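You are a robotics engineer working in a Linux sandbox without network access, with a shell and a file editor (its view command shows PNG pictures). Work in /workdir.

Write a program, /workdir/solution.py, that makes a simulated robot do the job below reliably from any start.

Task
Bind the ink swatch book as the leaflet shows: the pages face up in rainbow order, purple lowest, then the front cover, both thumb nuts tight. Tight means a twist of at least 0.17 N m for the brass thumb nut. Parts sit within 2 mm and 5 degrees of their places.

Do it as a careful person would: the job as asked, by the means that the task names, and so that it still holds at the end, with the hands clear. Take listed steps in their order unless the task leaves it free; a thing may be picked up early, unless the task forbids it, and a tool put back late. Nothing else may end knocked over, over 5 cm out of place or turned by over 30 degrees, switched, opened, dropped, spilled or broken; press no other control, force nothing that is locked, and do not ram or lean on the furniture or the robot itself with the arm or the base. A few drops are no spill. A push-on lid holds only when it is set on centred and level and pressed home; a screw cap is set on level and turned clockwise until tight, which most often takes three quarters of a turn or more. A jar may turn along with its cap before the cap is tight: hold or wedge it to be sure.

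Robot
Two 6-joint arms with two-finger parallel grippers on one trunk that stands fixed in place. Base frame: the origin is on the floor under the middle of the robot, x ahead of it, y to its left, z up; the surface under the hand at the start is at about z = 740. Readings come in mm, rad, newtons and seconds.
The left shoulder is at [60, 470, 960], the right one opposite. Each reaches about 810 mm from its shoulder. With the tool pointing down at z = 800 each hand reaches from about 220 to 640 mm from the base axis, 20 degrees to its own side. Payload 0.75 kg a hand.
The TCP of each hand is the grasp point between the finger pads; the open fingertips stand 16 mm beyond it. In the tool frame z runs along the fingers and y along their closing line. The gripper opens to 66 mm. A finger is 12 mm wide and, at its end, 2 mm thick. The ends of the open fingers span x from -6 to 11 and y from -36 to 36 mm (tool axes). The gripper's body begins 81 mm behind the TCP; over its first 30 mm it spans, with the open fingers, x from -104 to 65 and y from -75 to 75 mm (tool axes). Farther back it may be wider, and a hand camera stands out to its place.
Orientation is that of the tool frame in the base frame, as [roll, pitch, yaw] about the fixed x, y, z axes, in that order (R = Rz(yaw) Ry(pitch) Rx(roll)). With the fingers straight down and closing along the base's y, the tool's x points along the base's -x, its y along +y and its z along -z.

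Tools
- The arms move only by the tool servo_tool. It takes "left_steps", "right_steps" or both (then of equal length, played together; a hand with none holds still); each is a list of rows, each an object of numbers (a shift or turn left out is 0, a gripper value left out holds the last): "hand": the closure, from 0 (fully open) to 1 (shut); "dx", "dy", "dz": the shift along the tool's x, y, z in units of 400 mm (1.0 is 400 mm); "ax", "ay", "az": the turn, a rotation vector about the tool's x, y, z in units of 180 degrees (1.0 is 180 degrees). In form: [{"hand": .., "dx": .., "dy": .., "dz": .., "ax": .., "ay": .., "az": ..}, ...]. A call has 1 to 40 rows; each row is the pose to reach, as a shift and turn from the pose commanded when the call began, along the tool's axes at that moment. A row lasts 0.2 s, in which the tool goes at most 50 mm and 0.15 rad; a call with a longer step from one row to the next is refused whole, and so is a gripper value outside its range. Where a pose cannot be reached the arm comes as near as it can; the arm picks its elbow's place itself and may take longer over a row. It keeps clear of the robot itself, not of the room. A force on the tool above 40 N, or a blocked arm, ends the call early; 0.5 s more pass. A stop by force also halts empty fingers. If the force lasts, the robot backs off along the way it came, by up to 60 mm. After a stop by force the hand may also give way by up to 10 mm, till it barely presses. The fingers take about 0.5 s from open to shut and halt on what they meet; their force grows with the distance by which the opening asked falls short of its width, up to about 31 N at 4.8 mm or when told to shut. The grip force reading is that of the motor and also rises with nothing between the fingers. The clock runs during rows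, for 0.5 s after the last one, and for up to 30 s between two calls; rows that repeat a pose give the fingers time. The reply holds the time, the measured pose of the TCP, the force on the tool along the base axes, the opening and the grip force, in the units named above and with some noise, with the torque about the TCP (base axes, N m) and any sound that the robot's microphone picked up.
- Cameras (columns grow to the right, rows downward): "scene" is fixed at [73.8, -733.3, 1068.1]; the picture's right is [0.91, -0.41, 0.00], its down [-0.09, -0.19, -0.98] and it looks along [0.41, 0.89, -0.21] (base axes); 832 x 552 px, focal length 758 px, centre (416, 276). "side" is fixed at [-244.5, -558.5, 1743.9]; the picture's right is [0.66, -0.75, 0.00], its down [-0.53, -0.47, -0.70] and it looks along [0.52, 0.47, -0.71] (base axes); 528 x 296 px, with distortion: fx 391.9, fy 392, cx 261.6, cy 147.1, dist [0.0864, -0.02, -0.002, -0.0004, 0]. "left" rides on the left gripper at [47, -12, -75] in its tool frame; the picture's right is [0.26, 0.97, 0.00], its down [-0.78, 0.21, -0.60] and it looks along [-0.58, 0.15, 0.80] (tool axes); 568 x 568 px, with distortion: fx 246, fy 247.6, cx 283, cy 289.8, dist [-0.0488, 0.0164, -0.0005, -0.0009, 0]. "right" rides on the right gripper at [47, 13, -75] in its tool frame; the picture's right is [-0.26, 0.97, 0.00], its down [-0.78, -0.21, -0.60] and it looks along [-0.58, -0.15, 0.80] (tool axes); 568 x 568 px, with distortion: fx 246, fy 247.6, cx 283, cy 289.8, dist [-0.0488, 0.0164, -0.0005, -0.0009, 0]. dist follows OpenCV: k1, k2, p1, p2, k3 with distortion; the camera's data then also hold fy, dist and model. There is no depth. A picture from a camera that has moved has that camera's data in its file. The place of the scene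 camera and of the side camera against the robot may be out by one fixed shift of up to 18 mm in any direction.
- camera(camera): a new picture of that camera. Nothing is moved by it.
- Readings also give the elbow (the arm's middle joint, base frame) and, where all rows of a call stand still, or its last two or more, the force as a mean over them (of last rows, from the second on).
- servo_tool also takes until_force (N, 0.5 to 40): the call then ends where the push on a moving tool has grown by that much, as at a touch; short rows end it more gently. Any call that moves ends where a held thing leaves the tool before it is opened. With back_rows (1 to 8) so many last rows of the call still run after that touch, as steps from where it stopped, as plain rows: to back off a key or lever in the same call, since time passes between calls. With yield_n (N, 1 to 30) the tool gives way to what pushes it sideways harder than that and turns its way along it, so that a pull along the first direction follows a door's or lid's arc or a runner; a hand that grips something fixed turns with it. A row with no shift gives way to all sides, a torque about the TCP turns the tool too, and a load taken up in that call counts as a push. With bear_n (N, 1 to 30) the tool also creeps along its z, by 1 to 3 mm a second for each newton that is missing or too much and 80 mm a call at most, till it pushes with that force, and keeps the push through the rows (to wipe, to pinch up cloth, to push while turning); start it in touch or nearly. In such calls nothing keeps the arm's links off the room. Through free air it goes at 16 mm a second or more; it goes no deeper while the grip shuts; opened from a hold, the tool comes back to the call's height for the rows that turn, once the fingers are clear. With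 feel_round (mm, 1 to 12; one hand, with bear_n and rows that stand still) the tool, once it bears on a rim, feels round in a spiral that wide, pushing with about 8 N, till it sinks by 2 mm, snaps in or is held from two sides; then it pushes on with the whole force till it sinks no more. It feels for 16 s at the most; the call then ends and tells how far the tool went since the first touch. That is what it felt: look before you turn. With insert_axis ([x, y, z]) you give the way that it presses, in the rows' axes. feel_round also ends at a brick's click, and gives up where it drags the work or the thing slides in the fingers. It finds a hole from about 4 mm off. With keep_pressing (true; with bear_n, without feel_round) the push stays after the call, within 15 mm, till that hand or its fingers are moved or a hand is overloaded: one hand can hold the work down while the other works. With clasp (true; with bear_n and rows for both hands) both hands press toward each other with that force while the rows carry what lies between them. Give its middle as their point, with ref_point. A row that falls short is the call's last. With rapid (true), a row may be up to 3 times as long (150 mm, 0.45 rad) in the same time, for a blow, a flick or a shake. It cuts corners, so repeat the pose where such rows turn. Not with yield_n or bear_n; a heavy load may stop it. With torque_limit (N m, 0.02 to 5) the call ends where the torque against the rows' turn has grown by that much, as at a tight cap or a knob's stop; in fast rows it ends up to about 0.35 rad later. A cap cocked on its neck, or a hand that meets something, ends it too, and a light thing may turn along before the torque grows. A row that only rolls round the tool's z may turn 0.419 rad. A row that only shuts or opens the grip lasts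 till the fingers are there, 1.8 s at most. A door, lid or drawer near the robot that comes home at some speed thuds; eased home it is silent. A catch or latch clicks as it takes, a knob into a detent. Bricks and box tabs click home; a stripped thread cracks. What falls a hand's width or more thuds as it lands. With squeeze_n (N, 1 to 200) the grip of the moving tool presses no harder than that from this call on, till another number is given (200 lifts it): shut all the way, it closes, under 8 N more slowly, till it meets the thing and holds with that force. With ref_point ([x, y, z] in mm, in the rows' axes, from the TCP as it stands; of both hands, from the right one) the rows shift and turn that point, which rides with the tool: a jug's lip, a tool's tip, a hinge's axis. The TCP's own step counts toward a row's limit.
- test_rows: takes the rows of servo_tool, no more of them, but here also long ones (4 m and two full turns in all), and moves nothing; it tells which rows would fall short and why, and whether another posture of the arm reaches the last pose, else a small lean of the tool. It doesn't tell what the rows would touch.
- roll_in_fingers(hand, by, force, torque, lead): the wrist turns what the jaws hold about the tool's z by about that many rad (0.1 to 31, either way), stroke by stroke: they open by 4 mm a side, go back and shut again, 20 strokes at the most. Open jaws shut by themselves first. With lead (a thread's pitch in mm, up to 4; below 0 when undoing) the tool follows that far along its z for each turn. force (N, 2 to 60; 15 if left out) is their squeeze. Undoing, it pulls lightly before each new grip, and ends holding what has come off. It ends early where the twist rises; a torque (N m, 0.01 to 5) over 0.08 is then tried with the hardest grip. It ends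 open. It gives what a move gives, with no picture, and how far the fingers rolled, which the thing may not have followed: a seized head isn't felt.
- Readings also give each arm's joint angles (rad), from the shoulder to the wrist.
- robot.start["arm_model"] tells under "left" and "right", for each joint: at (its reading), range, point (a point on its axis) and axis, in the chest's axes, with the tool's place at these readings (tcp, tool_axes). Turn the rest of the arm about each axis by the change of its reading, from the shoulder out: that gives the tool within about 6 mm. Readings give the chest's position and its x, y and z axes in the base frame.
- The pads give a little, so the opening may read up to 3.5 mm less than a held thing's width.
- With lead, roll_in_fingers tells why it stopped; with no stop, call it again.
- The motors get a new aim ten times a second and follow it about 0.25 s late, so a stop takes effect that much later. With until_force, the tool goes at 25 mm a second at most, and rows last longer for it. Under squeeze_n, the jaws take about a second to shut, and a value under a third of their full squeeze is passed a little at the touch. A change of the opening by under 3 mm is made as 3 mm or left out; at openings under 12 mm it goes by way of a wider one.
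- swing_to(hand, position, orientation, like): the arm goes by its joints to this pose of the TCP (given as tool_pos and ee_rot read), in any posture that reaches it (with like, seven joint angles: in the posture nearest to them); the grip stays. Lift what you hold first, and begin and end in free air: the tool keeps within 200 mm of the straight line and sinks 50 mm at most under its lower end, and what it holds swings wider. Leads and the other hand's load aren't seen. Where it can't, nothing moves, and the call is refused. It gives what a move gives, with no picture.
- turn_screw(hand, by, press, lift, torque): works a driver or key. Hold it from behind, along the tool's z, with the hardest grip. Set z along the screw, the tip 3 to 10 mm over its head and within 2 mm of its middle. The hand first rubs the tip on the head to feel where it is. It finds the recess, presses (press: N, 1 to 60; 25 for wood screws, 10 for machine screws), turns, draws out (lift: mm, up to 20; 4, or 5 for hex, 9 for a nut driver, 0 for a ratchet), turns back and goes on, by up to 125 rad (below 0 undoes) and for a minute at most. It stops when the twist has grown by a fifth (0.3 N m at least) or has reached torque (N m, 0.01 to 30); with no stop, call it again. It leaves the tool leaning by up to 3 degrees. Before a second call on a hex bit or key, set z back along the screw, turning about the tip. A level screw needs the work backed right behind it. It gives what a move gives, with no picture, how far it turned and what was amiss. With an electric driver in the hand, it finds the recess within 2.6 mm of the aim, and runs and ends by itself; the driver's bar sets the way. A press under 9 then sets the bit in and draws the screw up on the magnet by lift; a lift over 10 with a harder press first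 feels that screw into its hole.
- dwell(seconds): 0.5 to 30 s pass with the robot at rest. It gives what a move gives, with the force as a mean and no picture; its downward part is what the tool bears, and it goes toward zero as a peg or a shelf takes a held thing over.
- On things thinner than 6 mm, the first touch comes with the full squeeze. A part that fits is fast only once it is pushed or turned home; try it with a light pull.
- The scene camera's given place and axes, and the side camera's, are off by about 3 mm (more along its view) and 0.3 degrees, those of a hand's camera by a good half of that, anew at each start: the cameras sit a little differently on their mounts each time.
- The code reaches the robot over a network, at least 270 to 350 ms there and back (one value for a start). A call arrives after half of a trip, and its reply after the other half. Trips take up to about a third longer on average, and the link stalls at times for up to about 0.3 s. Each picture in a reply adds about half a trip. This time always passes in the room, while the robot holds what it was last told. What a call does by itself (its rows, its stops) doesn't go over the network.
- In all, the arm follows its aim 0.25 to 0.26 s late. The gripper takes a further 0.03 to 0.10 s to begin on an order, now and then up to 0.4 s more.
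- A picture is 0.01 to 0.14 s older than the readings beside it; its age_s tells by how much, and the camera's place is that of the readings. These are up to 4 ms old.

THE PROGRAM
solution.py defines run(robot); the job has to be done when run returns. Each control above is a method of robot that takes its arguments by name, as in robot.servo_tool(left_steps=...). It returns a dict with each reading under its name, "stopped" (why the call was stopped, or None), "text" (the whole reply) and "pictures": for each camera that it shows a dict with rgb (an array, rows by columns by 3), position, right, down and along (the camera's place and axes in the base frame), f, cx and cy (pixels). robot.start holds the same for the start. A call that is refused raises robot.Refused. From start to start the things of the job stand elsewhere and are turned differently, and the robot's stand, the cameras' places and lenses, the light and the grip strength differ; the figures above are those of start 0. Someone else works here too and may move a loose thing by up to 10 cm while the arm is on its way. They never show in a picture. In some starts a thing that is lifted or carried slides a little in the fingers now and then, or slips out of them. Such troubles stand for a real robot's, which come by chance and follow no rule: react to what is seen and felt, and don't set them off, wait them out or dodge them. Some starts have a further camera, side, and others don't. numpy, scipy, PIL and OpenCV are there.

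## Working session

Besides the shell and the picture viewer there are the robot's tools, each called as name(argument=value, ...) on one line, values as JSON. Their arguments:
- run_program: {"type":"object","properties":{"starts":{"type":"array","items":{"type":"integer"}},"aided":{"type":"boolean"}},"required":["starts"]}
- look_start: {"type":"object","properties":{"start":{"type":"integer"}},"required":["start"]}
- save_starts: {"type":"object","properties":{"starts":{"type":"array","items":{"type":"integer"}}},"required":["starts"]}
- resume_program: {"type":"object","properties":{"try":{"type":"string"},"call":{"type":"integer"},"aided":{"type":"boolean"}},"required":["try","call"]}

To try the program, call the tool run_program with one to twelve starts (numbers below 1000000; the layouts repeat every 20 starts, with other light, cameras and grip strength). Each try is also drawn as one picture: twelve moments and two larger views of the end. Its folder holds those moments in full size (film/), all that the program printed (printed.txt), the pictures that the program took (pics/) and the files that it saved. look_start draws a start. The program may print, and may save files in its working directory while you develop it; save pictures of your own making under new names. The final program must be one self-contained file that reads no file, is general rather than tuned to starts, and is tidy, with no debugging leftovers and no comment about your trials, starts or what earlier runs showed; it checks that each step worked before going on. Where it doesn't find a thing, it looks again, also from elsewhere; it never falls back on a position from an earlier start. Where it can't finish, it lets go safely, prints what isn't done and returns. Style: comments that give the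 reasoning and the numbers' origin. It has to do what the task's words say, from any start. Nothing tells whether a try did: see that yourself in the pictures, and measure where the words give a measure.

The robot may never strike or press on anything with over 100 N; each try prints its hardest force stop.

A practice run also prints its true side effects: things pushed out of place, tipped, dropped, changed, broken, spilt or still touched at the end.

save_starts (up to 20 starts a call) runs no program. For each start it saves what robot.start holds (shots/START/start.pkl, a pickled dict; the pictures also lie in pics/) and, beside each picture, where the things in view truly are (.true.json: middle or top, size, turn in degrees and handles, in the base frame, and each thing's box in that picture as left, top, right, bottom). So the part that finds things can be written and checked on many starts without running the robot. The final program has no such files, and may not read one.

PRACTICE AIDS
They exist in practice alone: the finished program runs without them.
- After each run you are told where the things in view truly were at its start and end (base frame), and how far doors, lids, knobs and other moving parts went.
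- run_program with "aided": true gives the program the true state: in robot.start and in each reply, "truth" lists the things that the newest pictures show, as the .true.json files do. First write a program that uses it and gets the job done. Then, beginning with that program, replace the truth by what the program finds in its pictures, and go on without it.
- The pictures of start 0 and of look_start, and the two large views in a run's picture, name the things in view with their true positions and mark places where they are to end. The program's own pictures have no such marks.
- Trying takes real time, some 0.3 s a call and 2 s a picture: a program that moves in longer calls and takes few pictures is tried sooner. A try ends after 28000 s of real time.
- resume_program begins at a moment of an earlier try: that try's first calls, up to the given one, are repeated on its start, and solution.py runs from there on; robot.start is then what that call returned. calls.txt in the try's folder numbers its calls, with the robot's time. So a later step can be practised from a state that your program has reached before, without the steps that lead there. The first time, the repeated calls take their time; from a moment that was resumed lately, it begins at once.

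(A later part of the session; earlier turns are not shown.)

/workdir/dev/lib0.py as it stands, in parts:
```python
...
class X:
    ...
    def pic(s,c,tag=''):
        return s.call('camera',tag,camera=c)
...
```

```bash
cd /workdir; ls runs/002_start0 runs/002_start0/pics | head -60; head -90 runs/002_start0/printed.txt | cut -c1-210 | sed 's/w 66.0 g 0.. //; s/M \[[^]]*\]//'; head -5 runs/002_start0/calls.txt | cut -c1-200
```

```text
runs/002_start0:
calls.txt
film
film.png
log.pkl
pics
printed.txt
solution.py

runs/002_start0/pics:
000_left.json
000_left.png
000_right.json
000_right.png
000_scene.json
000_scene.png
000_side.json
000_side.png
002_left.json
002_left.png
006_left.json
006_left.png
009_left.json
009_left.png
013_left.json
013_left.png
014_scene.json
014_scene.png
089_left.json
089_left.png
093_left.json
093_left.png
095_left.json
095_left.png
097_left.json
097_left.png
100_left.json
100_left.png
103_left.json
103_left.png
over       t=3.5 cmd [420.  60. 920.] err [-1.9  0.   4.2] rot [-0.11 -0.09  0.41] F [-4.7, 4.6, -2.2]  q [0.853, 0.731, 0.0, 0.906, 0.0, 1.503, -0.712] None
time_s: 3.5
left_tool_pos: [418.1, 60.0, 924.2]
left_ee_rot: [3.14, 0.002, 1.578]
left_ft_force: [-4.7, 4.6, -2.2]
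left_moment: [0.02, 0.05, -0.01]
left_gripper_width: 66.0
left_grip_force: 0.1
left_joint angles: [0.853, 0.731, 0.0, 0.906, 0.0, 1.503, -0.712]
left_elbow: [221.0, 285.9, 1144.0]
right_tool_pos: [420.4, -283.9, 1021.9]
right_ee_rot: [-3.136, -0.01, -3.14]
right_ft_force: [0.1, -0.1, -0.5]
right_moment: [0.0, -0.03, -0.01]
right_gripper_width: 66.0
right_grip_force: 0.1
right_joint angles: [0.476, 0.168, 0.0, 1.484, 0.002, 1.503, 0.475]
right_elbow: [157.1, -420.0, 1246.0]
left joints allow a turn about the tool's z of: [2.269, -3.665]
chest position: [-0.0, -0.2, 960.0]
chest axes: [[1.0, 0.0, 0.0], [0.0, 1.0, 0.0], [0.0, 0.0, 1.0]]
[] dict_keys(['stopped', 'text', 'time_s', 'left_tool_pos', 'left_ee_rot', 'left_ft_force', 'left_moment', 'left_gripper_width', 'left_grip_force', 'left_joint angles', 'left_elbow', 'right_tool_pos', 'right_ee
d          t=5.2 cmd [420.  35. 878.] err [0.1 3.4 4. ] rot [-0.    0.09  0.24] F [-3.5, 4.0, -0.8]  q [0.876, 0.846, 0.0, 0.831, 0.0, 1.466, -0.691] None
           t=6.2 cmd [419.9  31.6 866. ] err [2.  1.2 8.2] rot [-0.46 -0.4   0.31] F [-0.1, 0.6, 0.6]  q [0.88, 0.866, 0.0, 0.824, -0.002, 1.44, -0.691] None
d          t=7.7 cmd [420.  35. 843.] err [ 0.7 -1.2  9.3] rot [-0.57 -0.44  0.01] F [0.4, -1.2, 0.1]  q [0.88, 0.874, 0.0, 0.878, 0.0, 1.375, -0.691] None
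           t=8.7 cmd [419.3  36.2 825.7] err [ 0.5 -1.1  7.7] rot [-0.46 -0.34  0.03] F [0.5, 1.5, 1.3]  q [0.88, 0.902, 0.0, 0.89, 0.0, 1.353, -0.693] None
d          t=10.2 cmd [420.  35. 828.] err [ 1.5 -0.8  3.9] rot [-0.17 -0.21  0.01] F [1.4, -2.1, 1.3]  q [0.88, 0.904, 0.0, 0.892, -0.002, 1.34, -0.693] None
           t=11.2 cmd [418.5  35.8 816.1] err [ 2.  -0.8  8.1] rot [-0.57 -0.58  0.03] F [-0.6, 0.6, 1.4]  q [0.88, 0.904, 0.0, 0.918, -0.002, 1.309, -0.693] None
ax0 1      t=13.0 cmd [419.5  35.8 816.1] err [ 0.3 -0.8  5.2] rot [-0.46 -0.3   0.02] F [-3.4, 2.4, 0.2]  q [0.88, 0.909, 0.0, 0.918, 0.002, 1.309, -0.693] None
ax0 1      t=14.1 cmd [420.5  35.8 816.1] err [-0.8 -0.6  4.8] rot [-0.34 -0.23  0.02] F [-3.0, 3.6, 1.2]  q [0.88, 0.913, 0.0, 0.913, 0.002, 1.314, -0.693] None
ax0 1      t=15.1 cmd [421.5  35.8 816.1] err [-1.  -1.3  5.6] rot [-0.34 -0.23  0.02] F [-4.4, 4.9, 0.0]  q [0.878, 0.916, 0.0, 0.904, 0.002, 1.319, -0.693] None
ax0 1      t=16.1 cmd [422.5  35.8 816.1] err [-0.7 -1.4  5.5] rot [-0.34 -0.23  0.02] F [-3.9, 3.5, 0.9]  q [0.876, 0.92, 0.0, 0.897, 0.002, 1.323, -0.695] None
ax0 1      t=17.2 cmd [423.5  35.8 816.1] err [-0.9 -1.7  5.1] rot [-0.34 -0.23  0.02] F [-3.1, 5.0, 0.8]  q [0.876, 0.925, 0.0, 0.888, 0.002, 1.326, -0.695] None
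ax0 1      t=18.2 cmd [424.5  35.8 816.1] err [-0.7 -1.1  4.8] rot [-0.34 -0.23  0.02] F [-3.9, 4.3, -0.5]  q [0.874, 0.927, 0.0, 0.885, 0.002, 1.328, -0.698] None
ax0 1      t=19.2 cmd [425.5  35.8 816.1] err [-0.9 -1.5  4.8] rot [-0.34 -0.23  0.02] F [-4.5, 5.6, 0.2]  q [0.874, 0.93, 0.0, 0.878, 0.002, 1.332, -0.698] None
ax0 1      t=20.2 cmd [426.5  35.8 816.1] err [-0.5 -1.2  4.6] rot [-0.34 -0.23  0.02] F [-4.1, 4.0, 0.5]  q [0.871, 0.934, 0.0, 0.873, 0.002, 1.333, -0.7] None
ax0 -1     t=21.2 cmd [425.5  35.8 816.1] err [ 0.6 -1.2  4.6] rot [-0.34 -0.23  0.02] F [0.2, 0.6, 0.0]  q [0.871, 0.934, 0.0, 0.871, 0.002, 1.333, -0.7] None
ax0 -1     t=22.2 cmd [424.5  35.8 816.1] err [ 1.6 -1.2  4.4] rot [-0.34 -0.23  0.14] F [-1.6, 3.0, 0.5]  q [0.871, 0.935, 0.0, 0.873, 0.002, 1.333, -0.7] None
ax0 -1     t=23.2 cmd [423.5  35.8 816.1] err [ 2.5 -1.2  4.2] rot [-0.34 -0.23  0.02] F [-0.7, 1.2, 1.3]  q [0.871, 0.935, 0.0, 0.873, 0.002, 1.333, -0.7] None
ax0 -1     t=24.2 cmd [422.5  35.8 816.1] err [ 1.8 -0.9  2.4] rot [-0.17  0.   -0.03] F [1.0, -2.9, 0.3]  q [0.873, 0.935, 0.0, 0.876, 0.002, 1.332, -0.7] None
ax0 -1     t=25.2 cmd [421.5  35.8 816.1] err [ 2.1 -0.4  0.9] rot [-0.06  0.06 -0.09] F [1.0, -2.8, 0.8]  q [0.873, 0.935, 0.0, 0.883, 0.002, 1.328, -0.7] None
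ax0 -1     t=26.2 cmd [420.5  35.8 816.1] err [ 0.9  0.1 -1.8] rot [ 0.23  0.29 -0.09] F [2.9, -2.1, 0.1]  q [0.876, 0.935, 0.0, 0.892, 0.002, 1.325, -0.698] None
ax0 -1     t=27.2 cmd [419.5  35.8 816.1] err [ 0.8 -0.3 -2.7] rot [ 0.23  0.29 -0.09] F [1.8, -2.5, 0.2]  q [0.878, 0.935, 0.0, 0.895, 0.002, 1.323, -0.696] None
ax0 -1     t=28.2 cmd [418.5  35.8 816.1] err [ 0.5  0.  -4.5] rot [ 0.4   0.4  -0.09] F [2.3, -4.0, -0.2]  q [0.88, 0.935, 0.0, 0.901, 0.002, 1.321, -0.695] None
ax0 -1     t=29.2 cmd [417.5  35.8 816.1] err [ 1.3  0.1 -4.7] rot [ 0.4   0.52 -0.09] F [3.3, -3.6, 0.4]  q [0.88, 0.935, 0.0, 0.901, 0.002, 1.321, -0.695] None
ax0 -1     t=30.3 cmd [416.5  35.8 816.1] err [ 0.2  0.7 -7.6] rot [ 0.63  0.63 -0.09] F [3.2, -2.5, -0.2]  q [0.881, 0.935, 0.0, 0.913, 0.002, 1.314, -0.693] None
ax0 -1     t=31.3 cmd [415.5  35.8 816.1] err [ 0.9  0.8 -7.9] rot [ 0.63  0.63 -0.09] F [3.3, -2.6, -0.7]  q [0.881, 0.935, 0.0, 0.915, 0.002, 1.312, -0.691] None
ax0 -1     t=32.3 cmd [414.5  35.8 816.1] err [  0.5   2.1 -10.8] rot [ 0.8   0.8  -0.08] F [3.7, -2.6, -1.0]  q [0.883, 0.934, 0.0, 0.925, 0.002, 1.307, -0.691] None
ax1 1      t=33.3 cmd [414.5  36.8 816.1] err [  0.4   1.1 -10.7] rot [ 0.8   0.8  -0.08] F [3.7, -3.5, -0.6]  q [0.883, 0.934, 0.0, 0.925, 0.002, 1.307, -0.691] None
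ax1 1      t=34.3 cmd [414.5  37.8 816.1] err [ -1.6   2.6 -15.4] rot [ 1.2   1.09 -0.08] F [4.1, -5.0, -1.2]  q [0.883, 0.934, 0.0, 0.942, 0.002, 1.3, -0.691] None
ax1 1      t=35.3 cmd [414.5  38.8 816.1] err [ -1.8   1.9 -15.5] rot [ 1.2   1.2  -0.07] F [3.0, -4.1, -1.4]  q [0.883, 0.932, 0.0, 0.944, 0.002, 1.299, -0.691] None
ax1 1      t=36.3 cmd [414.5  39.8 816.1] err [ -2.5   1.6 -15.2] rot [ 1.2   1.09 -0.08] F [2.7, -5.1, -2.6]  q [0.883, 0.927, 0.0, 0.955, 0.002, 1.293, -0.691] None
ax1 1      t=37.3 cmd [414.5  40.8 816.1] err [ -2.8   1.3 -14.9] rot [1.2  1.09 0.04] F [4.3, -4.6, -0.3]  q [0.881, 0.925, 0.0, 0.96, 0.002, 1.292, -0.691] None
ax1 1      t=38.3 cmd [414.5  41.8 816.1] err [ -2.9   1.1 -15.6] rot [1.2  1.09 0.04] F [3.8, -4.9, -0.8]  q [0.881, 0.923, 0.0, 0.965, 0.002, 1.288, -0.691] None
ax1 1      t=39.3 cmd [414.5  42.8 816.1] err [ -2.7   1.1 -15.6] rot [1.2  1.09 0.04] F [3.9, -4.8, -1.1]  q [0.88, 0.918, 0.0, 0.972, 0.002, 1.285, -0.691] None
ax1 1      t=40.4 cmd [414.5  43.8 816.1] err [ -3.1   1.  -15.4] rot [1.2  1.09 0.04] F [3.6, -5.4, -1.4]  q [0.88, 0.915, 0.0, 0.981, 0.002, 1.281, -0.693] None
ax1 -1     t=41.4 cmd [414.5  42.8 816.1] err [ -3.1   2.  -15.2] rot [1.2  1.09 0.04] F [0.7, -0.2, -1.6]  q [0.88, 0.915, 0.0, 0.981, 0.002, 1.281, -0.693] None
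ax1 -1     t=42.4 cmd [414.5  41.8 816.1] err [ -3.    3.1 -14.9] rot [1.15 1.09 0.04] F [0.3, -1.0, -2.5]  q [0.88, 0.913, 0.0, 0.981, 0.002, 1.281, -0.693] None
ax1 -1     t=43.4 cmd [414.5  40.8 816.1] err [ -2.3   3.  -13.2] rot [1.03 0.97 0.04] F [-1.5, 2.0, -0.9]  q [0.88, 0.913, 0.0, 0.976, 0.002, 1.283, -0.693] None
ax1 -1     t=44.4 cmd [414.5  39.8 816.1] err [ -1.    2.7 -10.2] rot [0.86 0.8  0.03] F [-1.3, 2.2, -0.8]  q [0.88, 0.913, 0.0, 0.967, 0.002, 1.288, -0.693] None
ax1 -1     t=45.4 cmd [414.5  38.8 816.1] err [-1.3  2.2 -8.2] rot [ 0.75  0.69 -0.08] F [-1.6, 2.3, -1.2]  q [0.881, 0.913, 0.0, 0.96, 0.002, 1.293, -0.693] None
ax1 -1     t=46.4 cmd [414.5  37.8 816.1] err [-0.8  2.3 -6.8] rot [ 0.52  0.57 -0.09] F [-2.2, 2.1, -0.8]  q [0.881, 0.911, 0.0, 0.955, 0.002, 1.293, -0.691] None
ax1 -1     t=47.4 cmd [414.5  36.8 816.1] err [-0.3  1.9 -4.5] rot [ 0.46  0.52 -0.09] F [-2.1, 3.6, 0.0]  q [0.881, 0.911, 0.0, 0.948, 0.002, 1.299, -0.691] None
ax1 -1     t=48.4 cmd [414.5  35.8 816.1] err [ 0.1  1.6 -2.5] rot [0.23 0.4  0.03] F [-1.2, 3.5, -0.2]  q [0.883, 0.911, 0.0, 0.941, 0.002, 1.302, -0.689] None
ax1 -1     t=49.4 cmd [414.5  34.8 816.1] err [1.  0.4 0.6] rot [-0.06  0.11  0.02] F [-3.0, 4.3, 0.2]  q [0.885, 0.911, 0.0, 0.93, 0.002, 1.306, -0.688] None
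ax1 -1     t=50.4 cmd [414.5  33.8 816.1] err [0.7 0.9 1. ] rot [-0.06  0.11  0.02] F [-3.0, 2.7, 0.7]  q [0.885, 0.911, 0.0, 0.929, 0.002, 1.307, -0.688] None
ax1 -1     t=51.5 cmd [414.5  32.8 816.1] err [ 1.4 -0.3  4.5] rot [-0.4  -0.11  0.02] F [-4.0, 4.6, -0.1]  q [0.887, 0.911, 0.0, 0.915, 0.002, 1.314, -0.686] None
ax1 -1     t=52.5 cmd [414.5  31.8 816.1] err [1.4 0.5 4.8] rot [-0.4  -0.11  0.02] F [-3.4, 4.2, 0.5]  q [0.887, 0.913, 0.0, 0.915, 0.002, 1.314, -0.686] None
ax2 1      t=53.5 cmd [414.5  31.8 817.1] err [ 2.1 -0.3  4.7] rot [-0.4  -0.17  0.02] F [-4.0, 3.6, 0.4]  q [0.887, 0.915, 0.0, 0.906, 0.002, 1.319, -0.686] None
ax2 1      t=54.5 cmd [414.5  31.8 818.1] err [ 1.9 -0.3  3.8] rot [-0.4  -0.11  0.02] F [-2.5, 3.7, 1.0]  q [0.887, 0.915, 0.0, 0.906, 0.002, 1.321, -0.686] None
ax2 1      t=55.5 cmd [414.5  31.8 819.1] err [ 1.7 -0.2  2.9] rot [-0.29 -0.11  0.02] F [-2.6, 2.9, -0.6]  q [0.888, 0.915, 0.0, 0.904, 0.002, 1.323, -0.684] None
ax2 1      t=56.5 cmd [414.5  31.8 820.1] err [1.3 0.  1.9] rot [-0.17 -0.    0.02] F [-2.1, 3.5, 0.1]  q [0.888, 0.916, 0.0, 0.904, 0.002, 1.325, -0.684] None
ax2 1      t=57.5 cmd [414.5  31.8 821.1] err [ 1.5 -0.4  2.4] rot [-0.17 -0.    0.02] F [-3.4, 4.3, -0.2]  q [0.888, 0.916, 0.0, 0.899, 0.002, 1.33, -0.684] None
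ax2 1      t=58.5 cmd [414.5  31.8 822.1] err [ 1.5 -0.5  1.4] rot [-0.17 -0.    0.02] F [-0.1, 0.8, 0.0]  q [0.888, 0.916, 0.0, 0.897, 0.002, 1.33, -0.684] None
ax2 1      t=59.5 cmd [414.5  31.8 823.1] err [ 1.4 -0.4  0.4] rot [-0.17 -0.    0.02] F [-1.1, 0.4, 0.2]  q [0.888, 0.916, 0.0, 0.897, 0.002, 1.33, -0.684] None
ax2 1      t=60.5 cmd [414.5  31.8 824.1] err [ 1.   0.2 -0.6] rot [-0.06  0.11  0.02] F [-1.8, 2.3, -0.8]  q [0.888, 0.916, 0.0, 0.897, 0.002, 1.333, -0.684] None
ax2 -1     t=61.5 cmd [414.5  31.8 823.1] err [1.  0.1 0.5] rot [-0.06  0.11  0.02] F [-1.9, 1.6, -0.2]  q [0.888, 0.916, 0.0, 0.897, 0.002, 1.333, -0.684] None
ax2 -1     t=62.6 cmd [414.5  31.8 822.1] err [1.  0.  1.5] rot [-0.06  0.11  0.02] F [-1.5, 1.6, 0.7]  q [0.888, 0.916, 0.0, 0.897, 0.002, 1.333, -0.684] None
ax2 -1     t=63.6 cmd [414.5  31.8 821.1] err [ 0.9 -0.1  1.6] rot [-0.06  0.11  0.02] F [2.2, -3.0, 0.6]  q [0.888, 0.916, 0.0, 0.899, 0.002, 1.332, -0.684] None
ax2 -1     t=64.6 cmd [414.5  31.8 820.1] err [ 1.1 -0.3  1.8] rot [-0.17 -0.    0.02] F [2.6, -2.3, 0.7]  q [0.888, 0.916, 0.0, 0.902, 0.002, 1.326, -0.684] None
ax2 -1     t=65.6 cmd [414.5  31.8 819.1] err [ 1.  -0.2  2.6] rot [-0.17 -0.    0.02] F [1.1, -0.3, 0.5]  q [0.888, 0.916, 0.0, 0.902, 0.002, 1.326, -0.684] None
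ax2 -1     t=66.6 cmd [414.5  31.8 818.1] err [ 0.9 -0.3  3.4] rot [-0.17  0.11  0.02] F [0.2, -1.0, 0.8]  q [0.888, 0.916, 0.0, 0.902, 0.002, 1.326, -0.684] None
ax2 -1     t=67.6 cmd [414.5  31.8 817.1] err [ 0.8 -0.3  4.3] rot [-0.17  0.11  0.02] F [-1.5, 3.0, 0.6]  q [0.888, 0.916, 0.0, 0.902, 0.002, 1.326, -0.684] None
ax2 -1     t=68.6 cmd [414.5  31.8 816.1] err [ 0.9 -0.5  5.3] rot [-0.17 -0.    0.02] F [-1.7, 2.1, 1.1]  q [0.888, 0.918, 0.0, 0.902, 0.002, 1.325, -0.684] None
ax2 -1     t=69.6 cmd [414.5  31.8 815.1] err [ 1.3 -1.1  6.3] rot [-0.29 -0.11  0.02] F [-1.6, 0.6, 0.6]  q [0.888, 0.918, 0.0, 0.902, 0.002, 1.321, -0.684] None
ax2 -1     t=70.6 cmd [414.5  31.8 814.1] err [ 1.7 -1.6  7. ] rot [-0.46 -0.17  0.02] F [0.6, 0.1, 1.2]  q [0.888, 0.918, 0.0, 0.902, 0.002, 1.318, -0.684] None
ax2 -1     t=71.6 cmd [414.5  31.8 813.1] err [ 2.  -2.1  7.5] rot [-0.57 -0.3   0.02] F [1.1, -1.5, 2.2]  q [0.888, 0.918, 0.0, 0.904, 0.002, 1.314, -0.684] None
ax2 -1     t=72.6 cmd [414.5  31.8 812.1] err [ 1.9 -2.1  8.2] rot [-0.57 -0.3   0.02] F [0.2, -1.0, 1.6]  q [0.89, 0.918, 0.0, 0.904, 0.002, 1.312, -0.684] None
           t=74.0 cmd [420.  35. 880.] err [ -2.    1.4 -19.9] rot [1.43 1.41 0.03] F [-0.5, 0.3, -0.7]  q [0.88, 0.899, 0.0, 0.806, 0.003, 1.47, -0.691] None
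           t=76.4 cmd [328. 225. 860.] err [-0.8 -1.9 -4.1] rot [0.23 0.66 0.01] F [2.7, -2.3, -0.6]  q [0.744, 0.236, 0.0, 1.988, 0.005, 0.932, -0.833] None
1 3.5 s servo_tool
2 3.8 s camera
3 5.2 s servo_tool
4 6.2 s servo_tool
5 6.5 s camera
```

```bash
cd /workdir; cat > tmp/mont.py <<'E'
import sys,cv2,numpy as np
out=sys.argv[1]; cols=int(sys.argv[2]); sc=float(sys.argv[3]); ims=[]
for f in sys.argv[4:]:
    im=cv2.imread(f)
    im=cv2.resize(im,None,fx=sc,fy=sc,interpolation=cv2.INTER_CUBIC if sc>1 else cv2.INTER_AREA)
    if ims and im.shape!=ims[0].shape: im=cv2.resize(im,ims[0].shape[1::-1])
    cv2.putText(im,f.split('/')[-1][:-4],(5,20),0,0.6,(0,255,255),2); ims.append(im)
while len(ims)%cols: ims.append(np.zeros_like(ims[0]))
cv2.imwrite(out,np.vstack([np.hstack(ims[i:i+cols]) for i in range(0,len(ims),cols)]))
E
cd runs/002_start0/pics; python3 ../../../tmp/mont.py ../../../tmp/a.png 3 1 002_left.png 006_left.png 013_left.png 089_left.png 093_left.png 095_left.png 097_left.png 100_left.png 103_left.png
```

```text
(no output)
```

View /workdir/tmp/a.png

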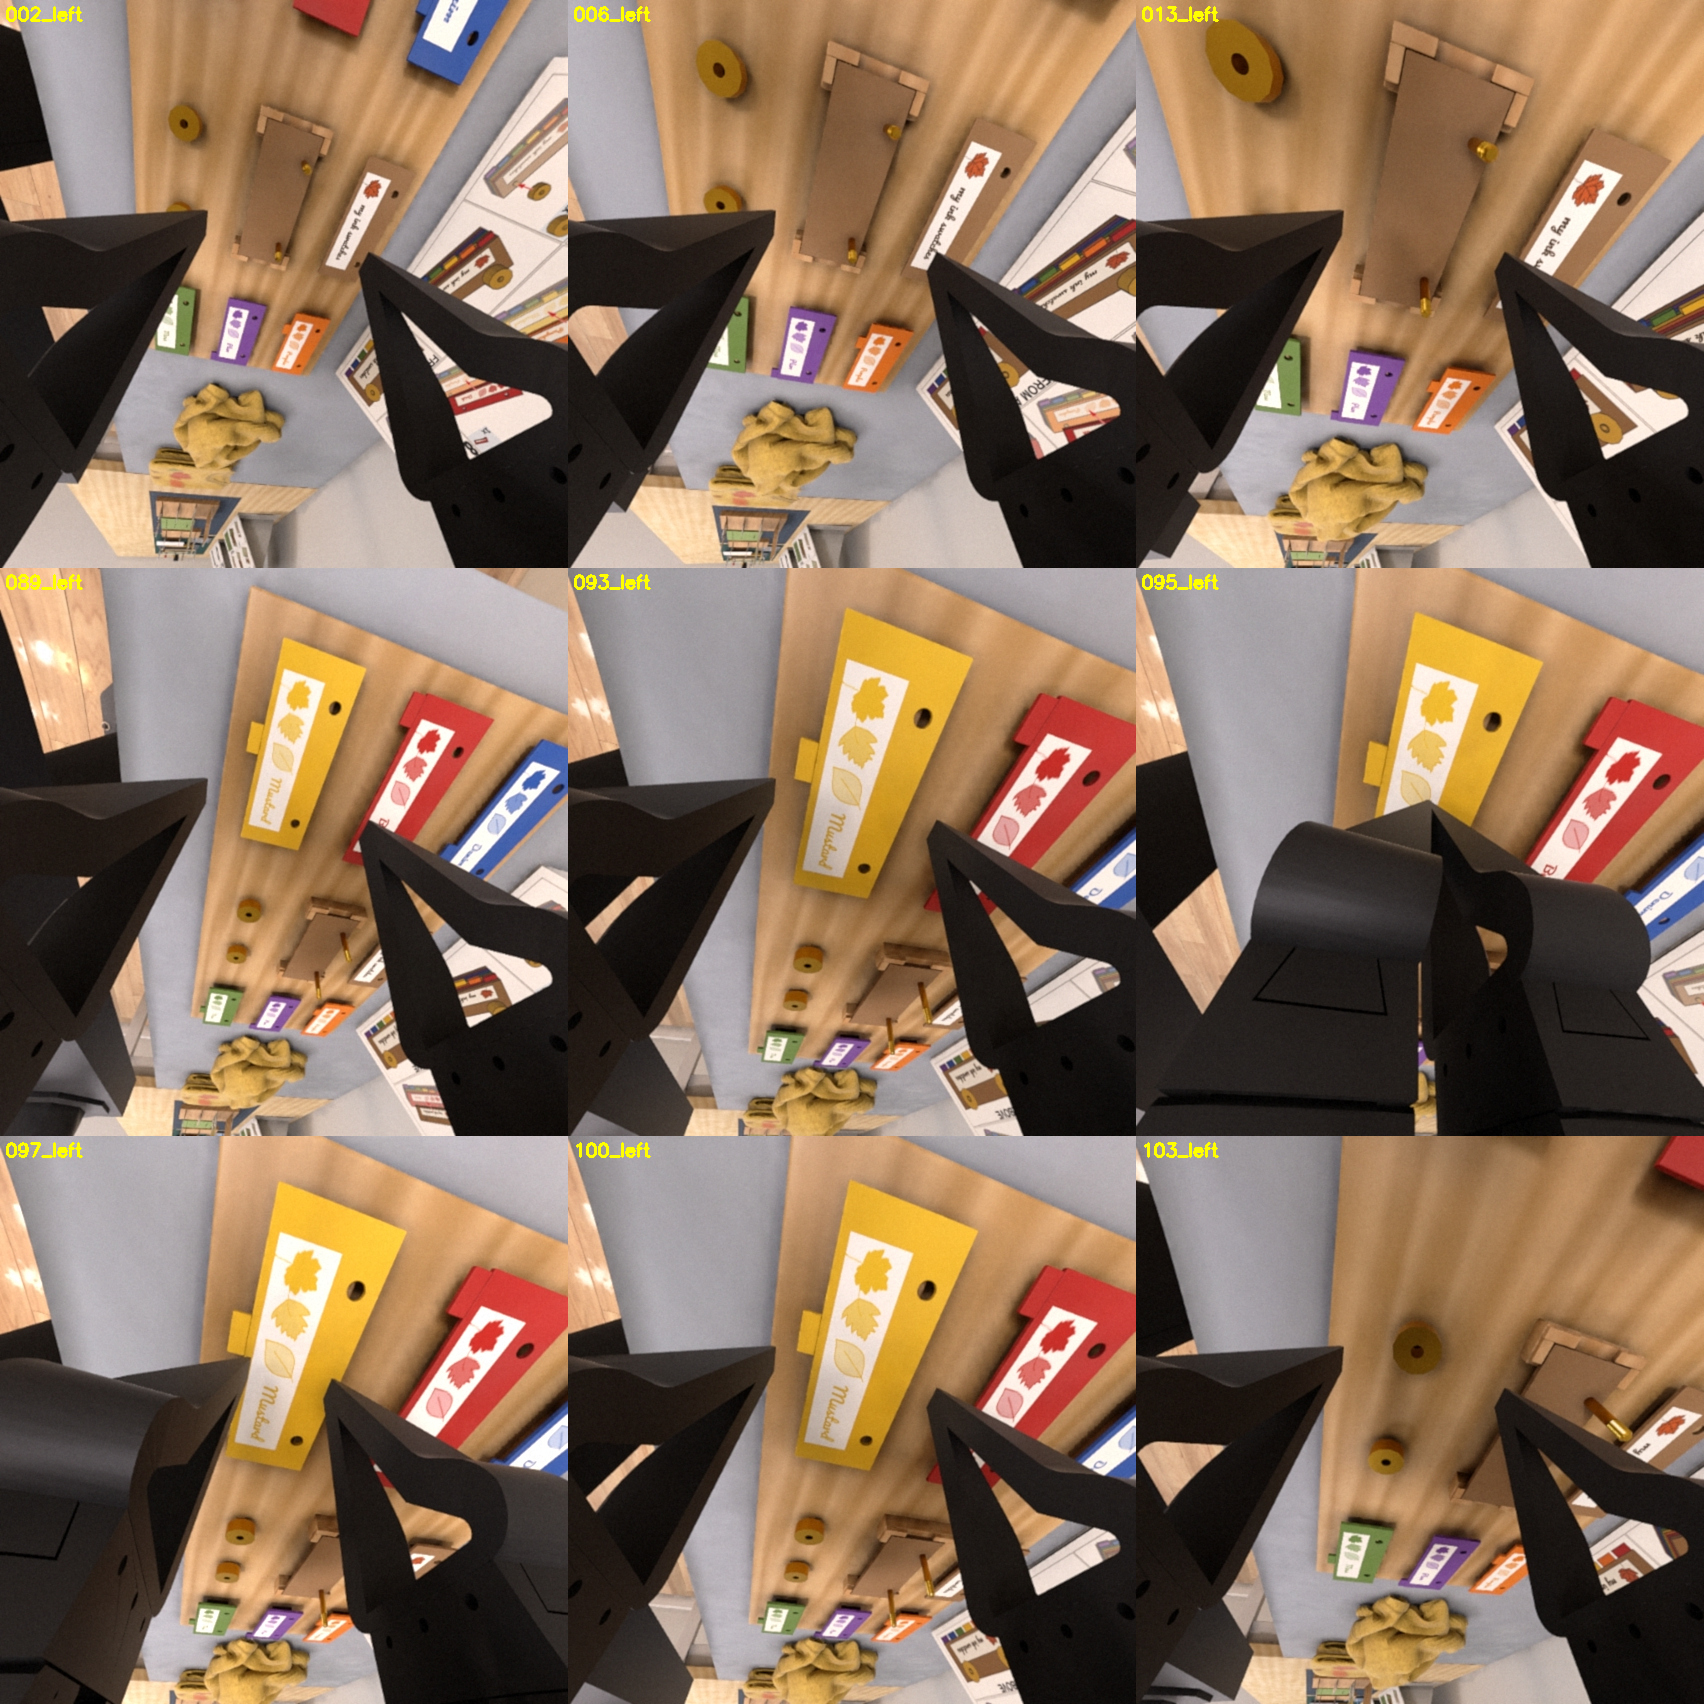

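```bash
cd /workdir; cat > tmp/crop.py <<'E'
import sys,cv2,numpy as np
# out cols size  file:x:y:half ...
out=sys.argv[1]; cols=int(sys.argv[2]); S=int(sys.argv[3]); ims=[]
for a in sys.argv[4:]:
    f,x,y,h=a.split(':'); x,y,h=int(x),int(y),int(h)
    im=cv2.imread(f); im=cv2.copyMakeBorder(im,h,h,h,h,0)[y:y+2*h,x:x+2*h]
    im=cv2.resize(im,(S,S),interpolation=cv2.INTER_CUBIC)
    cv2.putText(im,f.split('/')[-1][:-4],(5,20),0,0.6,(0,255,255),2); ims.append(im)
while len(ims)%cols: ims.append(np.zeros_like(ims[0]))
cv2.imwrite(out,np.vstack([np.hstack(ims[i:i+cols]) for i in range(0,len(ims),cols)]))
E
cd runs/002_start0/pics; python3 ../../../tmp/crop.py ../../../tmp/a.png 3 500 013_left.png:345:140:40 013_left.png:285:285:40 013_left.png:105:65:55 103_left.png:465:275:50 093_left.png:355:150:30 093_left.png:300:420:80
```

```text
(no output)
```

View /workdir/tmp/a.png

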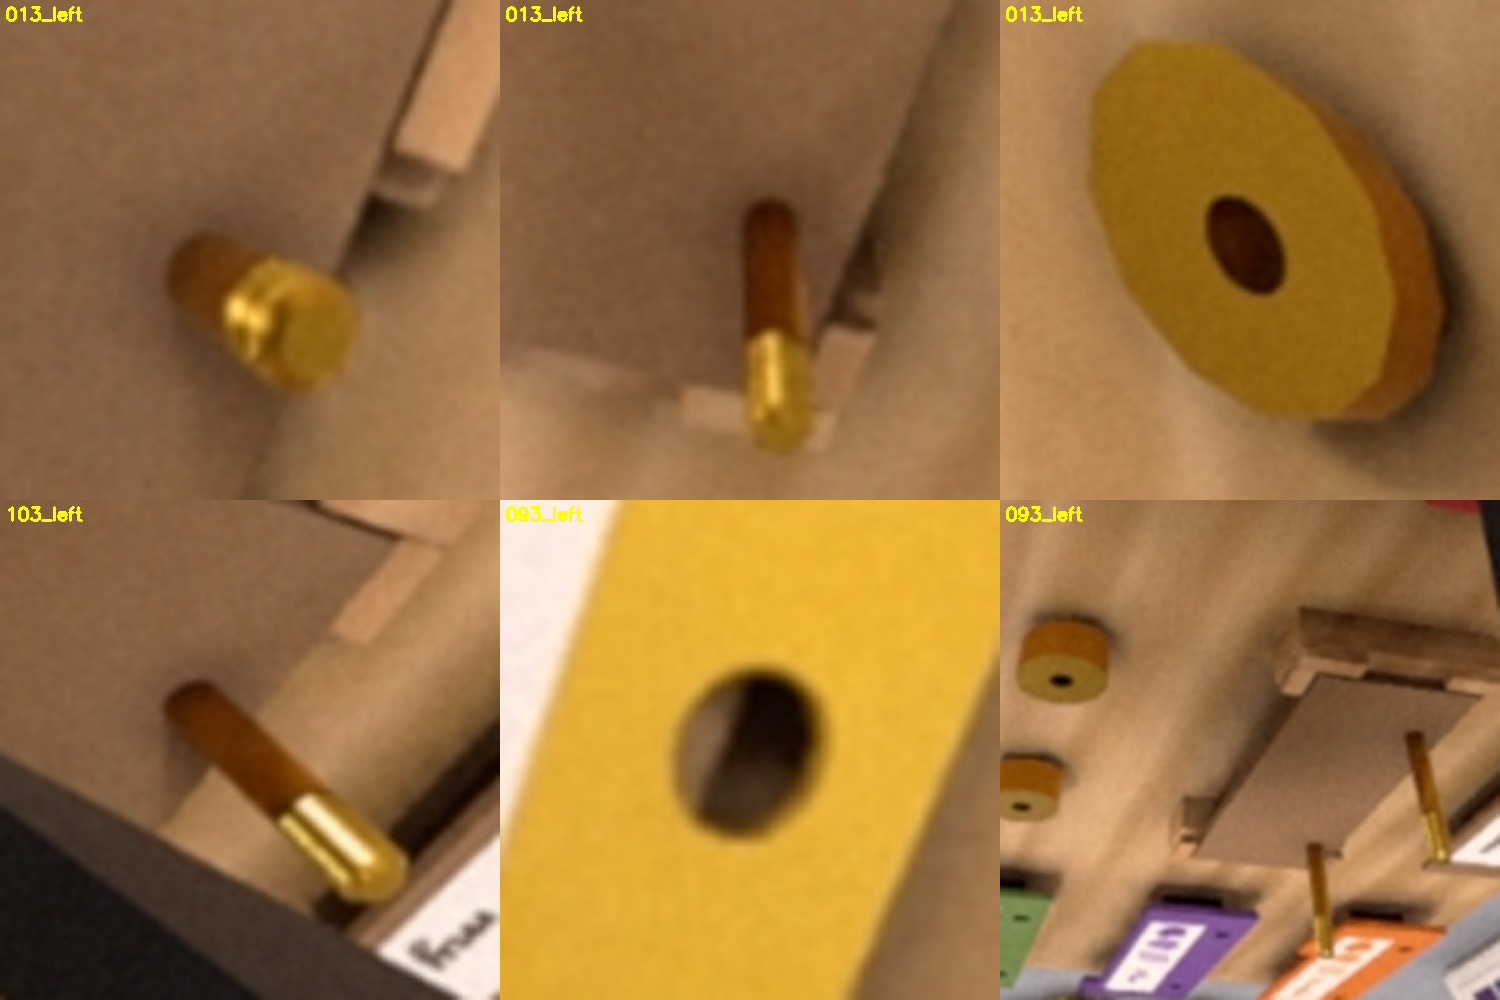

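```bash
cd /workdir; cat > dev/geo.py <<'E'
import pickle, numpy as np, cv2, json
from scipy.spatial.transform import Rotation as Ro
np.set_printoptions(precision=2,suppress=True,linewidth=200)
def KD(c):
    return np.array([[c['f'],0,c['cx']],[0,c.get('fy',c['f']),c['cy']],[0,0,1.]]),np.array(c.get('dist',np.zeros(5)),float)
def pnp(c,P,uv):
    K,D=KD(c); P=np.array(P,float); uv=np.array(uv,float)
    ok,r,t=cv2.solvePnP(P,uv,K,D,flags=cv2.SOLVEPNP_SQPNP)
    r,t=cv2.solvePnPRefineLM(P,uv,K,D,r,t)
    T=np.eye(4);T[:3,:3]=cv2.Rodrigues(r)[0];T[:3,3]=t.ravel();return T
def proj(c,T,P):
    K,D=KD(c)
    return cv2.projectPoints(np.array(P,float).reshape(-1,3),cv2.Rodrigues(T[:3,:3])[0],T[:3,3].copy(),K,D)[0].reshape(-1,2)
def rect(c,T,x0,x1,y0,y1,z=0,s=8):
    # picture: +x up, +y left
    X,Y=np.meshgrid(np.arange(x1,x0,-1/s),np.arange(y1,y0,-1/s),indexing='ij')
    uv=proj(c,T,np.c_[X.ravel(),Y.ravel(),np.full(X.size,z)]).reshape(*X.shape,2).astype(np.float32)
    return cv2.remap(c['rgb'],uv[...,0],uv[...,1],cv2.INTER_CUBIC)
def grid(im,x0,x1,y0,y1,s=8,st=10):
    im=im.copy()
    for x in range(int(np.ceil(x0/st))*st,int(x1)+1,st):
        r=int(round((x1-x)*s)); cv2.line(im,(0,r),(im.shape[1],r),(0,255,255),1); cv2.putText(im,str(x),(0,r-2),0,.4,(0,0,0))
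    for y in range(int(np.ceil(y0/st))*st,int(y1)+1,st):
        r=int(round((y1-y)*s)); cv2.line(im,(r,0),(r,im.shape[0]),(0,255,255),1); cv2.putText(im,str(y),(r+2,10),0,.4,(0,0,0))
    return im
def load(run,name):
    c=json.load(open(f'{run}/pics/{name}.json')); c['rgb']=cv2.imread(f'{run}/pics/{name}.png')[:,:,::-1].copy(); return c
def given(c):
    T=np.eye(4);T[:3,:3]=np.array([c['right'],c['down'],c['along']]).T;T[:3,3]=c['position'];return T
E
cat > tmp/c.py <<'E'
import sys; sys.path.insert(0,'dev')
from geo import *
c=load('runs/002_start0','093_left')
P=[[-24,63,0],[24,63,0],[24,-63,0],[-24,-63,0]]
uv=[[279.5,39.5],[405,90],[299.5,330],[227,316]]
T=pnp(c,P,uv); print(proj(c,T,P)-uv)
G=given(c)@T; print(G[:3,3],np.degrees(Ro.from_matrix(G[:3,:3]).as_rotvec()))
a=grid(rect(c,T,-40,32,-72,72,s=10),-40,32,-72,72,s=10)
cv2.imwrite('tmp/a.png',a[:,:,::-1])
E
python3 tmp/c.py
```

```text
[[-0.08  0.13]
 [ 0.1   0.09]
 [ 1.09 -0.21]
 [-1.05 -0.17]]
[334.25 227.32 762.5 ] [-1.21  0.98 -0.75]
```

View /workdir/tmp/a.png

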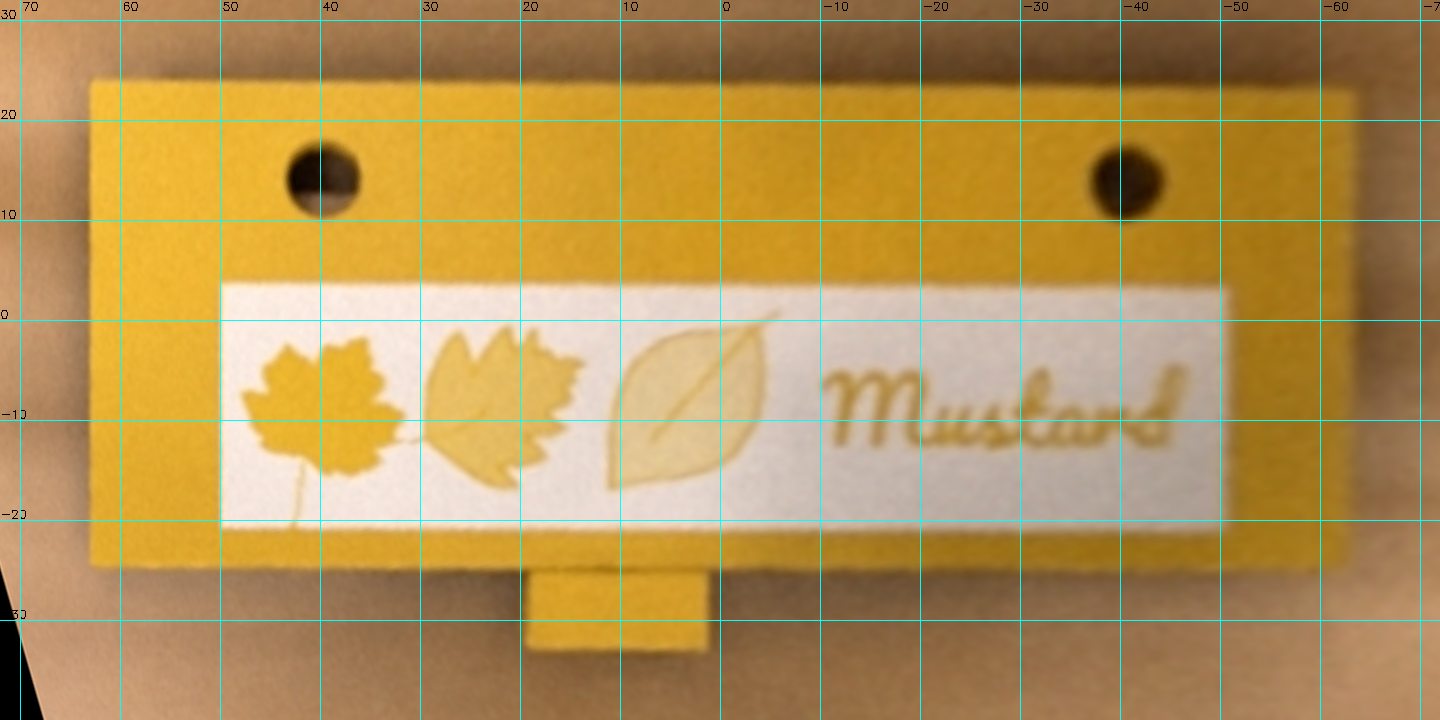

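```bash
cd /workdir; cat > dev/vis.py <<'E'
import numpy as np, cv2
from scipy.spatial.transform import Rotation

def pose(p=(0,0,0),R=None):
    T=np.eye(4); T[:3,3]=p
    if R is not None: T[:3,:3]=R
    return T
def rot(v): return Rotation.from_rotvec(v).as_matrix()
def rotvec(R): return Rotation.from_matrix(R[:3,:3]).as_rotvec()
def inv(T): return pose(-T[:3,:3].T@T[:3,3],T[:3,:3].T)
def apply(T,P): return np.asarray(P,float)@T[:3,:3].T+T[:3,3]
def twist(v): return pose(v[:3],rot(v[3:]))

class Pic:
    def __init__(s,c):
        s.rgb=np.asarray(c['rgb']); s.img=cv2.GaussianBlur(s.rgb.astype(np.float32),(0,0),0.6)
        s.f=np.array([c['f'],c.get('fy',c['f'])]); s.c=np.array([c['cx'],c['cy']]); s.dist=np.array(c.get('dist',np.zeros(5)),float)
        R=Rotation.from_matrix(np.array([c['right'],c['down'],c['along']]).T).as_matrix()
        s.given=pose(c['position'],R); s.free=np.ones(s.rgb.shape[:2],np.float32)
    def project(s,P):
        z=P[...,2]; ok=z>5; z=np.where(ok,z,1.)
        x,y=P[...,0]/z,P[...,1]/z; r2=x*x+y*y; k1,k2,p1,p2,k3=s.dist
        g=1+r2*(k1+r2*(k2+r2*k3))
        uv=np.stack([x*g+2*p1*x*y+p2*(r2+2*x*x),y*g+p1*(r2+2*y*y)+2*p2*x*y],-1)*s.f+s.c
        return np.where((ok&(r2<4))[...,None],uv,-1000.)
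    def rays(s,uv):
        K=np.array([[s.f[0],0,s.c[0]],[0,s.f[1],s.c[1]],[0,0,1]])
        n=cv2.undistortPointsIter(np.asarray(uv,float).reshape(-1,1,2),K,s.dist,None,None,(3,30,1e-9)).reshape(-1,2)
        return np.c_[n,np.ones(len(n))]
    def sample(s,uv,img=None):
        uv=np.asarray(uv,np.float32); m=uv.reshape(-1,1,2) if uv.ndim==2 else uv
        out=cv2.remap(s.img if img is None else img,m,None,cv2.INTER_LINEAR)
        return out[:,0] if uv.ndim==2 else out

def line(a,b,kind,step=2.5,trim=1.5):
    a,b=np.array(a,float),np.array(b,float); L=np.linalg.norm(b-a); t=(b-a)/L
    d=np.linspace(trim,L-trim,max(2,int(L/step)))
    return np.c_[a+d[:,None]*t,np.tile(t,(len(d),1)),np.full(len(d),kind)]
def ring(c,r,kind,n=16):
    a=np.arange(n)*2*np.pi/n
    return np.c_[c[0]+r*np.cos(a),c[1]+r*np.sin(a),np.full(n,c[2]),-np.sin(a),np.cos(a),np.zeros(n),np.full(n,kind)]
def box(x0,x1,y0,y1,z,kind,step=2.5):
    c=[(x0,y0,z),(x1,y0,z),(x1,y1,z),(x0,y1,z)]
    return np.vstack([line(c[i],c[(i+1)%4],kind,step) for i in range(4)])
ANY,RIM,WHITE,DARK=0,1,2,3

def find_edges(pic,T,E,reach):
    P=apply(T,E[:,:3]); uv=pic.project(P)
    t=pic.project(apply(T,E[:,:3]+0.2*E[:,3:6]))-uv
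    t/=np.linalg.norm(t,axis=1,keepdims=True)+1e-9
    n=np.c_[-t[:,1],t[:,0]]
    inward=np.cross([0,0,1.],E[:,3:6])
    n*=np.where(((pic.project(apply(T,E[:,:3]+0.2*inward))-uv)*n).sum(1)<0,-1,1)[:,None]
    d=np.arange(-reach-1.5,reach+1.6,0.5)
    grid=uv[:,None]+d[None,:,None]*n[:,None]
    prof=sum(pic.sample(grid+k*t[:,None]) for k in(-1,0,1))/3
    g=(prof[:,2:]-prof[:,:-2])
    kind=E[:,6,None]
    w=prof.min(2); gw=(w[:,2:]-w[:,:-2])*1.7
    mag=np.linalg.norm(g,axis=2)
    G=np.where(kind==WHITE,gw,np.where(kind==DARK,-g.sum(2)/1.7,mag)); d=d[1:-1]
    peak=(G[:,1:-1]>=G[:,:-2])&(G[:,1:-1]>G[:,2:])
    k=np.argmax(np.where(peak,G[:,1:-1],0)*np.exp(-0.5*(d[1:-1]/reach)**2),1)+1
    i=np.arange(len(E)); a,b,c=G[i,k-1],G[i,k],G[i,k+1]
    off=d[k]+0.25*np.clip((a-c)/np.minimum(a-2*b+c,-1e-6),-1,1)
    seen=pic.sample(grid[:,[0,len(d)//2,-1]],pic.free).min(1)>0.99
    eye=inv(T)[:3,3]
    seen&=~((E[:,6]==RIM)&(((eye-E[:,:3])*inward).sum(1)<-0.08*np.abs(eye[2]-E[:,2])))
    good=seen&peak[i,k-1]&(b>5)
    return uv+off[:,None]*n,n,np.where(good,np.minimum(b/20,1),0),seen,off

def fit(pic,T,E,reaches=(8,5,3,2,2),sigma=(1e3,)*3+(10.,)*3,prior=None):
    """T: model -> camera"""
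    T0=T if prior is None else prior; W=np.diag(1/np.array(sigma,float)**2)
    for reach in reaches:
        hit,n,w,seen,_=find_edges(pic,T,E,reach)
        for _ in range(3):
            uv=pic.project(apply(T,E[:,:3])); r=((hit-uv)*n).sum(1)
            J=np.stack([((pic.project(apply(T@twist(e),E[:,:3]))-uv)*n).sum(1)/e.sum() for e in np.diag([.01]*3+[1e-4]*3)],1)
            k=w/(1+(r/(0.25*reach))**2)**2/0.5**2
            k=np.where(np.abs(J).max(1)<1e5,k,0)
            D=inv(T)@T0; H=J.T@(J*k[:,None])+W
            T=T@twist(np.linalg.solve(H,J.T@(k*r)+W@np.r_[D[:3,3],rotvec(D)]))
    r=((hit-pic.project(apply(T,E[:,:3])))*n).sum(1)
    return T,dict(r=r,w=w,seen=seen,inl=(w>0)&(np.abs(r)<0.8),cov=np.linalg.inv(H),hit=hit)

def page_edges(tab=None,label=(-20.5,3.5,50),hole=3.6):
    out=box(-24,24,-63,63,0,RIM)
    if tab is not None: out=out[~((out[:,0]<-23.9)&(np.abs(out[:,1]-tab)<11))]
    return np.vstack([out,box(label[0],label[1],-label[2],label[2],0,WHITE),ring((14,40,0),hole,DARK),ring((14,-40,0),hole,DARK)])
def finger_mask(pic):
    m=(pic.img.max(2)<62)&(pic.img.max(2)-pic.img.min(2)<22)
    m=cv2.morphologyEx(m.astype(np.uint8),cv2.MORPH_OPEN,np.ones((9,9)))
    n,lab,st,_=cv2.connectedComponentsWithStats(m)
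    return cv2.dilate(np.isin(lab,[i for i in range(1,n) if st[i,4]>3000]).astype(np.uint8),np.ones((5,5)))
E
cat > tmp/c.py <<'E'
import sys; sys.path.insert(0,'dev')
from geo import *
from vis import *
for nm in ('089','093','097','100'):
    c=load('runs/002_start0',nm+'_left'); p=Pic(c); p.free=1-finger_mask(p).astype(np.float32)
    E=page_edges(10.5)
    T=inv(p.given)@pose((334,227,762.5))
    T,i=fit(p,T,E,(12,8,5,3,2,2))
    G=p.given@T; print(G[:3,3],np.degrees(rotvec(G)),i['inl'].sum(),i['seen'].sum(),np.sqrt(np.diag(i['cov']))*[1,1,1,57,57,57])
    # hits back on the plane
    Ti=inv(T); r=p.rays(i['hit'])@Ti[:3,:3].T; Q=Ti[:3,3]-r*(Ti[2,3]/r[:,2:3]); ok=(i['w']>0)&(abs(i['r'])<1.5)
    for k,ax,v in ((RIM,0,-24),(RIM,0,24),(RIM,1,-63),(RIM,1,63),(WHITE,0,-20.5),(WHITE,0,3.5),(WHITE,1,-50),(WHITE,1,50)):
        m=ok&(E[:,6]==k)&(abs(E[:,ax]-v)<.01); print('%.2f(%.2f)'%(np.median(Q[m,ax]),Q[m,ax].std()),end=' ')
    for sg in(1,-1):
        m=ok&(E[:,6]==DARK)&(E[:,1]*sg>0); A=np.c_[2*Q[m,:2],np.ones(m.sum())]; x=np.linalg.lstsq(A,(Q[m,:2]**2).sum(1),rcond=None)[0]; print(x[:2],'%.2f'%np.sqrt(x[2]+x[:2]@x[:2]),end=' ')
    print()
E
python3 tmp/c.py
```

```text
[332.48 226.21 763.26] [-0.9   2.2  -1.09] 252 259 [0.04 0.06 0.21 0.25 0.53 0.06]
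-24.31(0.08) 23.98(0.04) -62.79(0.24) 62.96(0.07) -20.45(0.06) 3.98(0.05) -50.14(0.13) 50.08(0.03) [14.14 39.99] 3.51 [ 14.2  -40.05] 3.34 
[333.78 227.16 763.59] [-0.69  2.68 -0.95] 231 259 [0.03 0.04 0.14 0.13 0.39 0.05]
-24.31(0.09) 23.96(0.04) -62.65(0.47) 62.92(0.12) -20.49(0.04) 3.82(0.04) -49.92(0.26) 50.03(0.03) [14.05 39.94] 3.65 [ 14.22 -40.17] 3.56 
[333.76 227.36 763.38] [-0.7   2.12 -0.93] 198 249 [0.03 0.04 0.12 0.13 0.35 0.05]
-24.35(0.26) 23.94(0.04) -62.73(0.41) 62.92(0.10) -20.50(0.06) 3.84(0.03) -50.06(0.16) 50.06(0.03) [14.11 39.96] 3.67 [ 14.21 -40.24] 3.58 
[333.88 227.38 763.37] [-0.8   2.01 -0.97] 224 259 [0.03 0.04 0.12 0.13 0.33 0.05]
-24.27(0.10) 23.97(0.05) -62.74(0.34) 62.97(0.09) -20.47(0.04) 3.88(0.03) -50.06(0.20) 50.04(0.03) [14.09 39.96] 3.66 [ 14.13 -40.25] 3.55 
```

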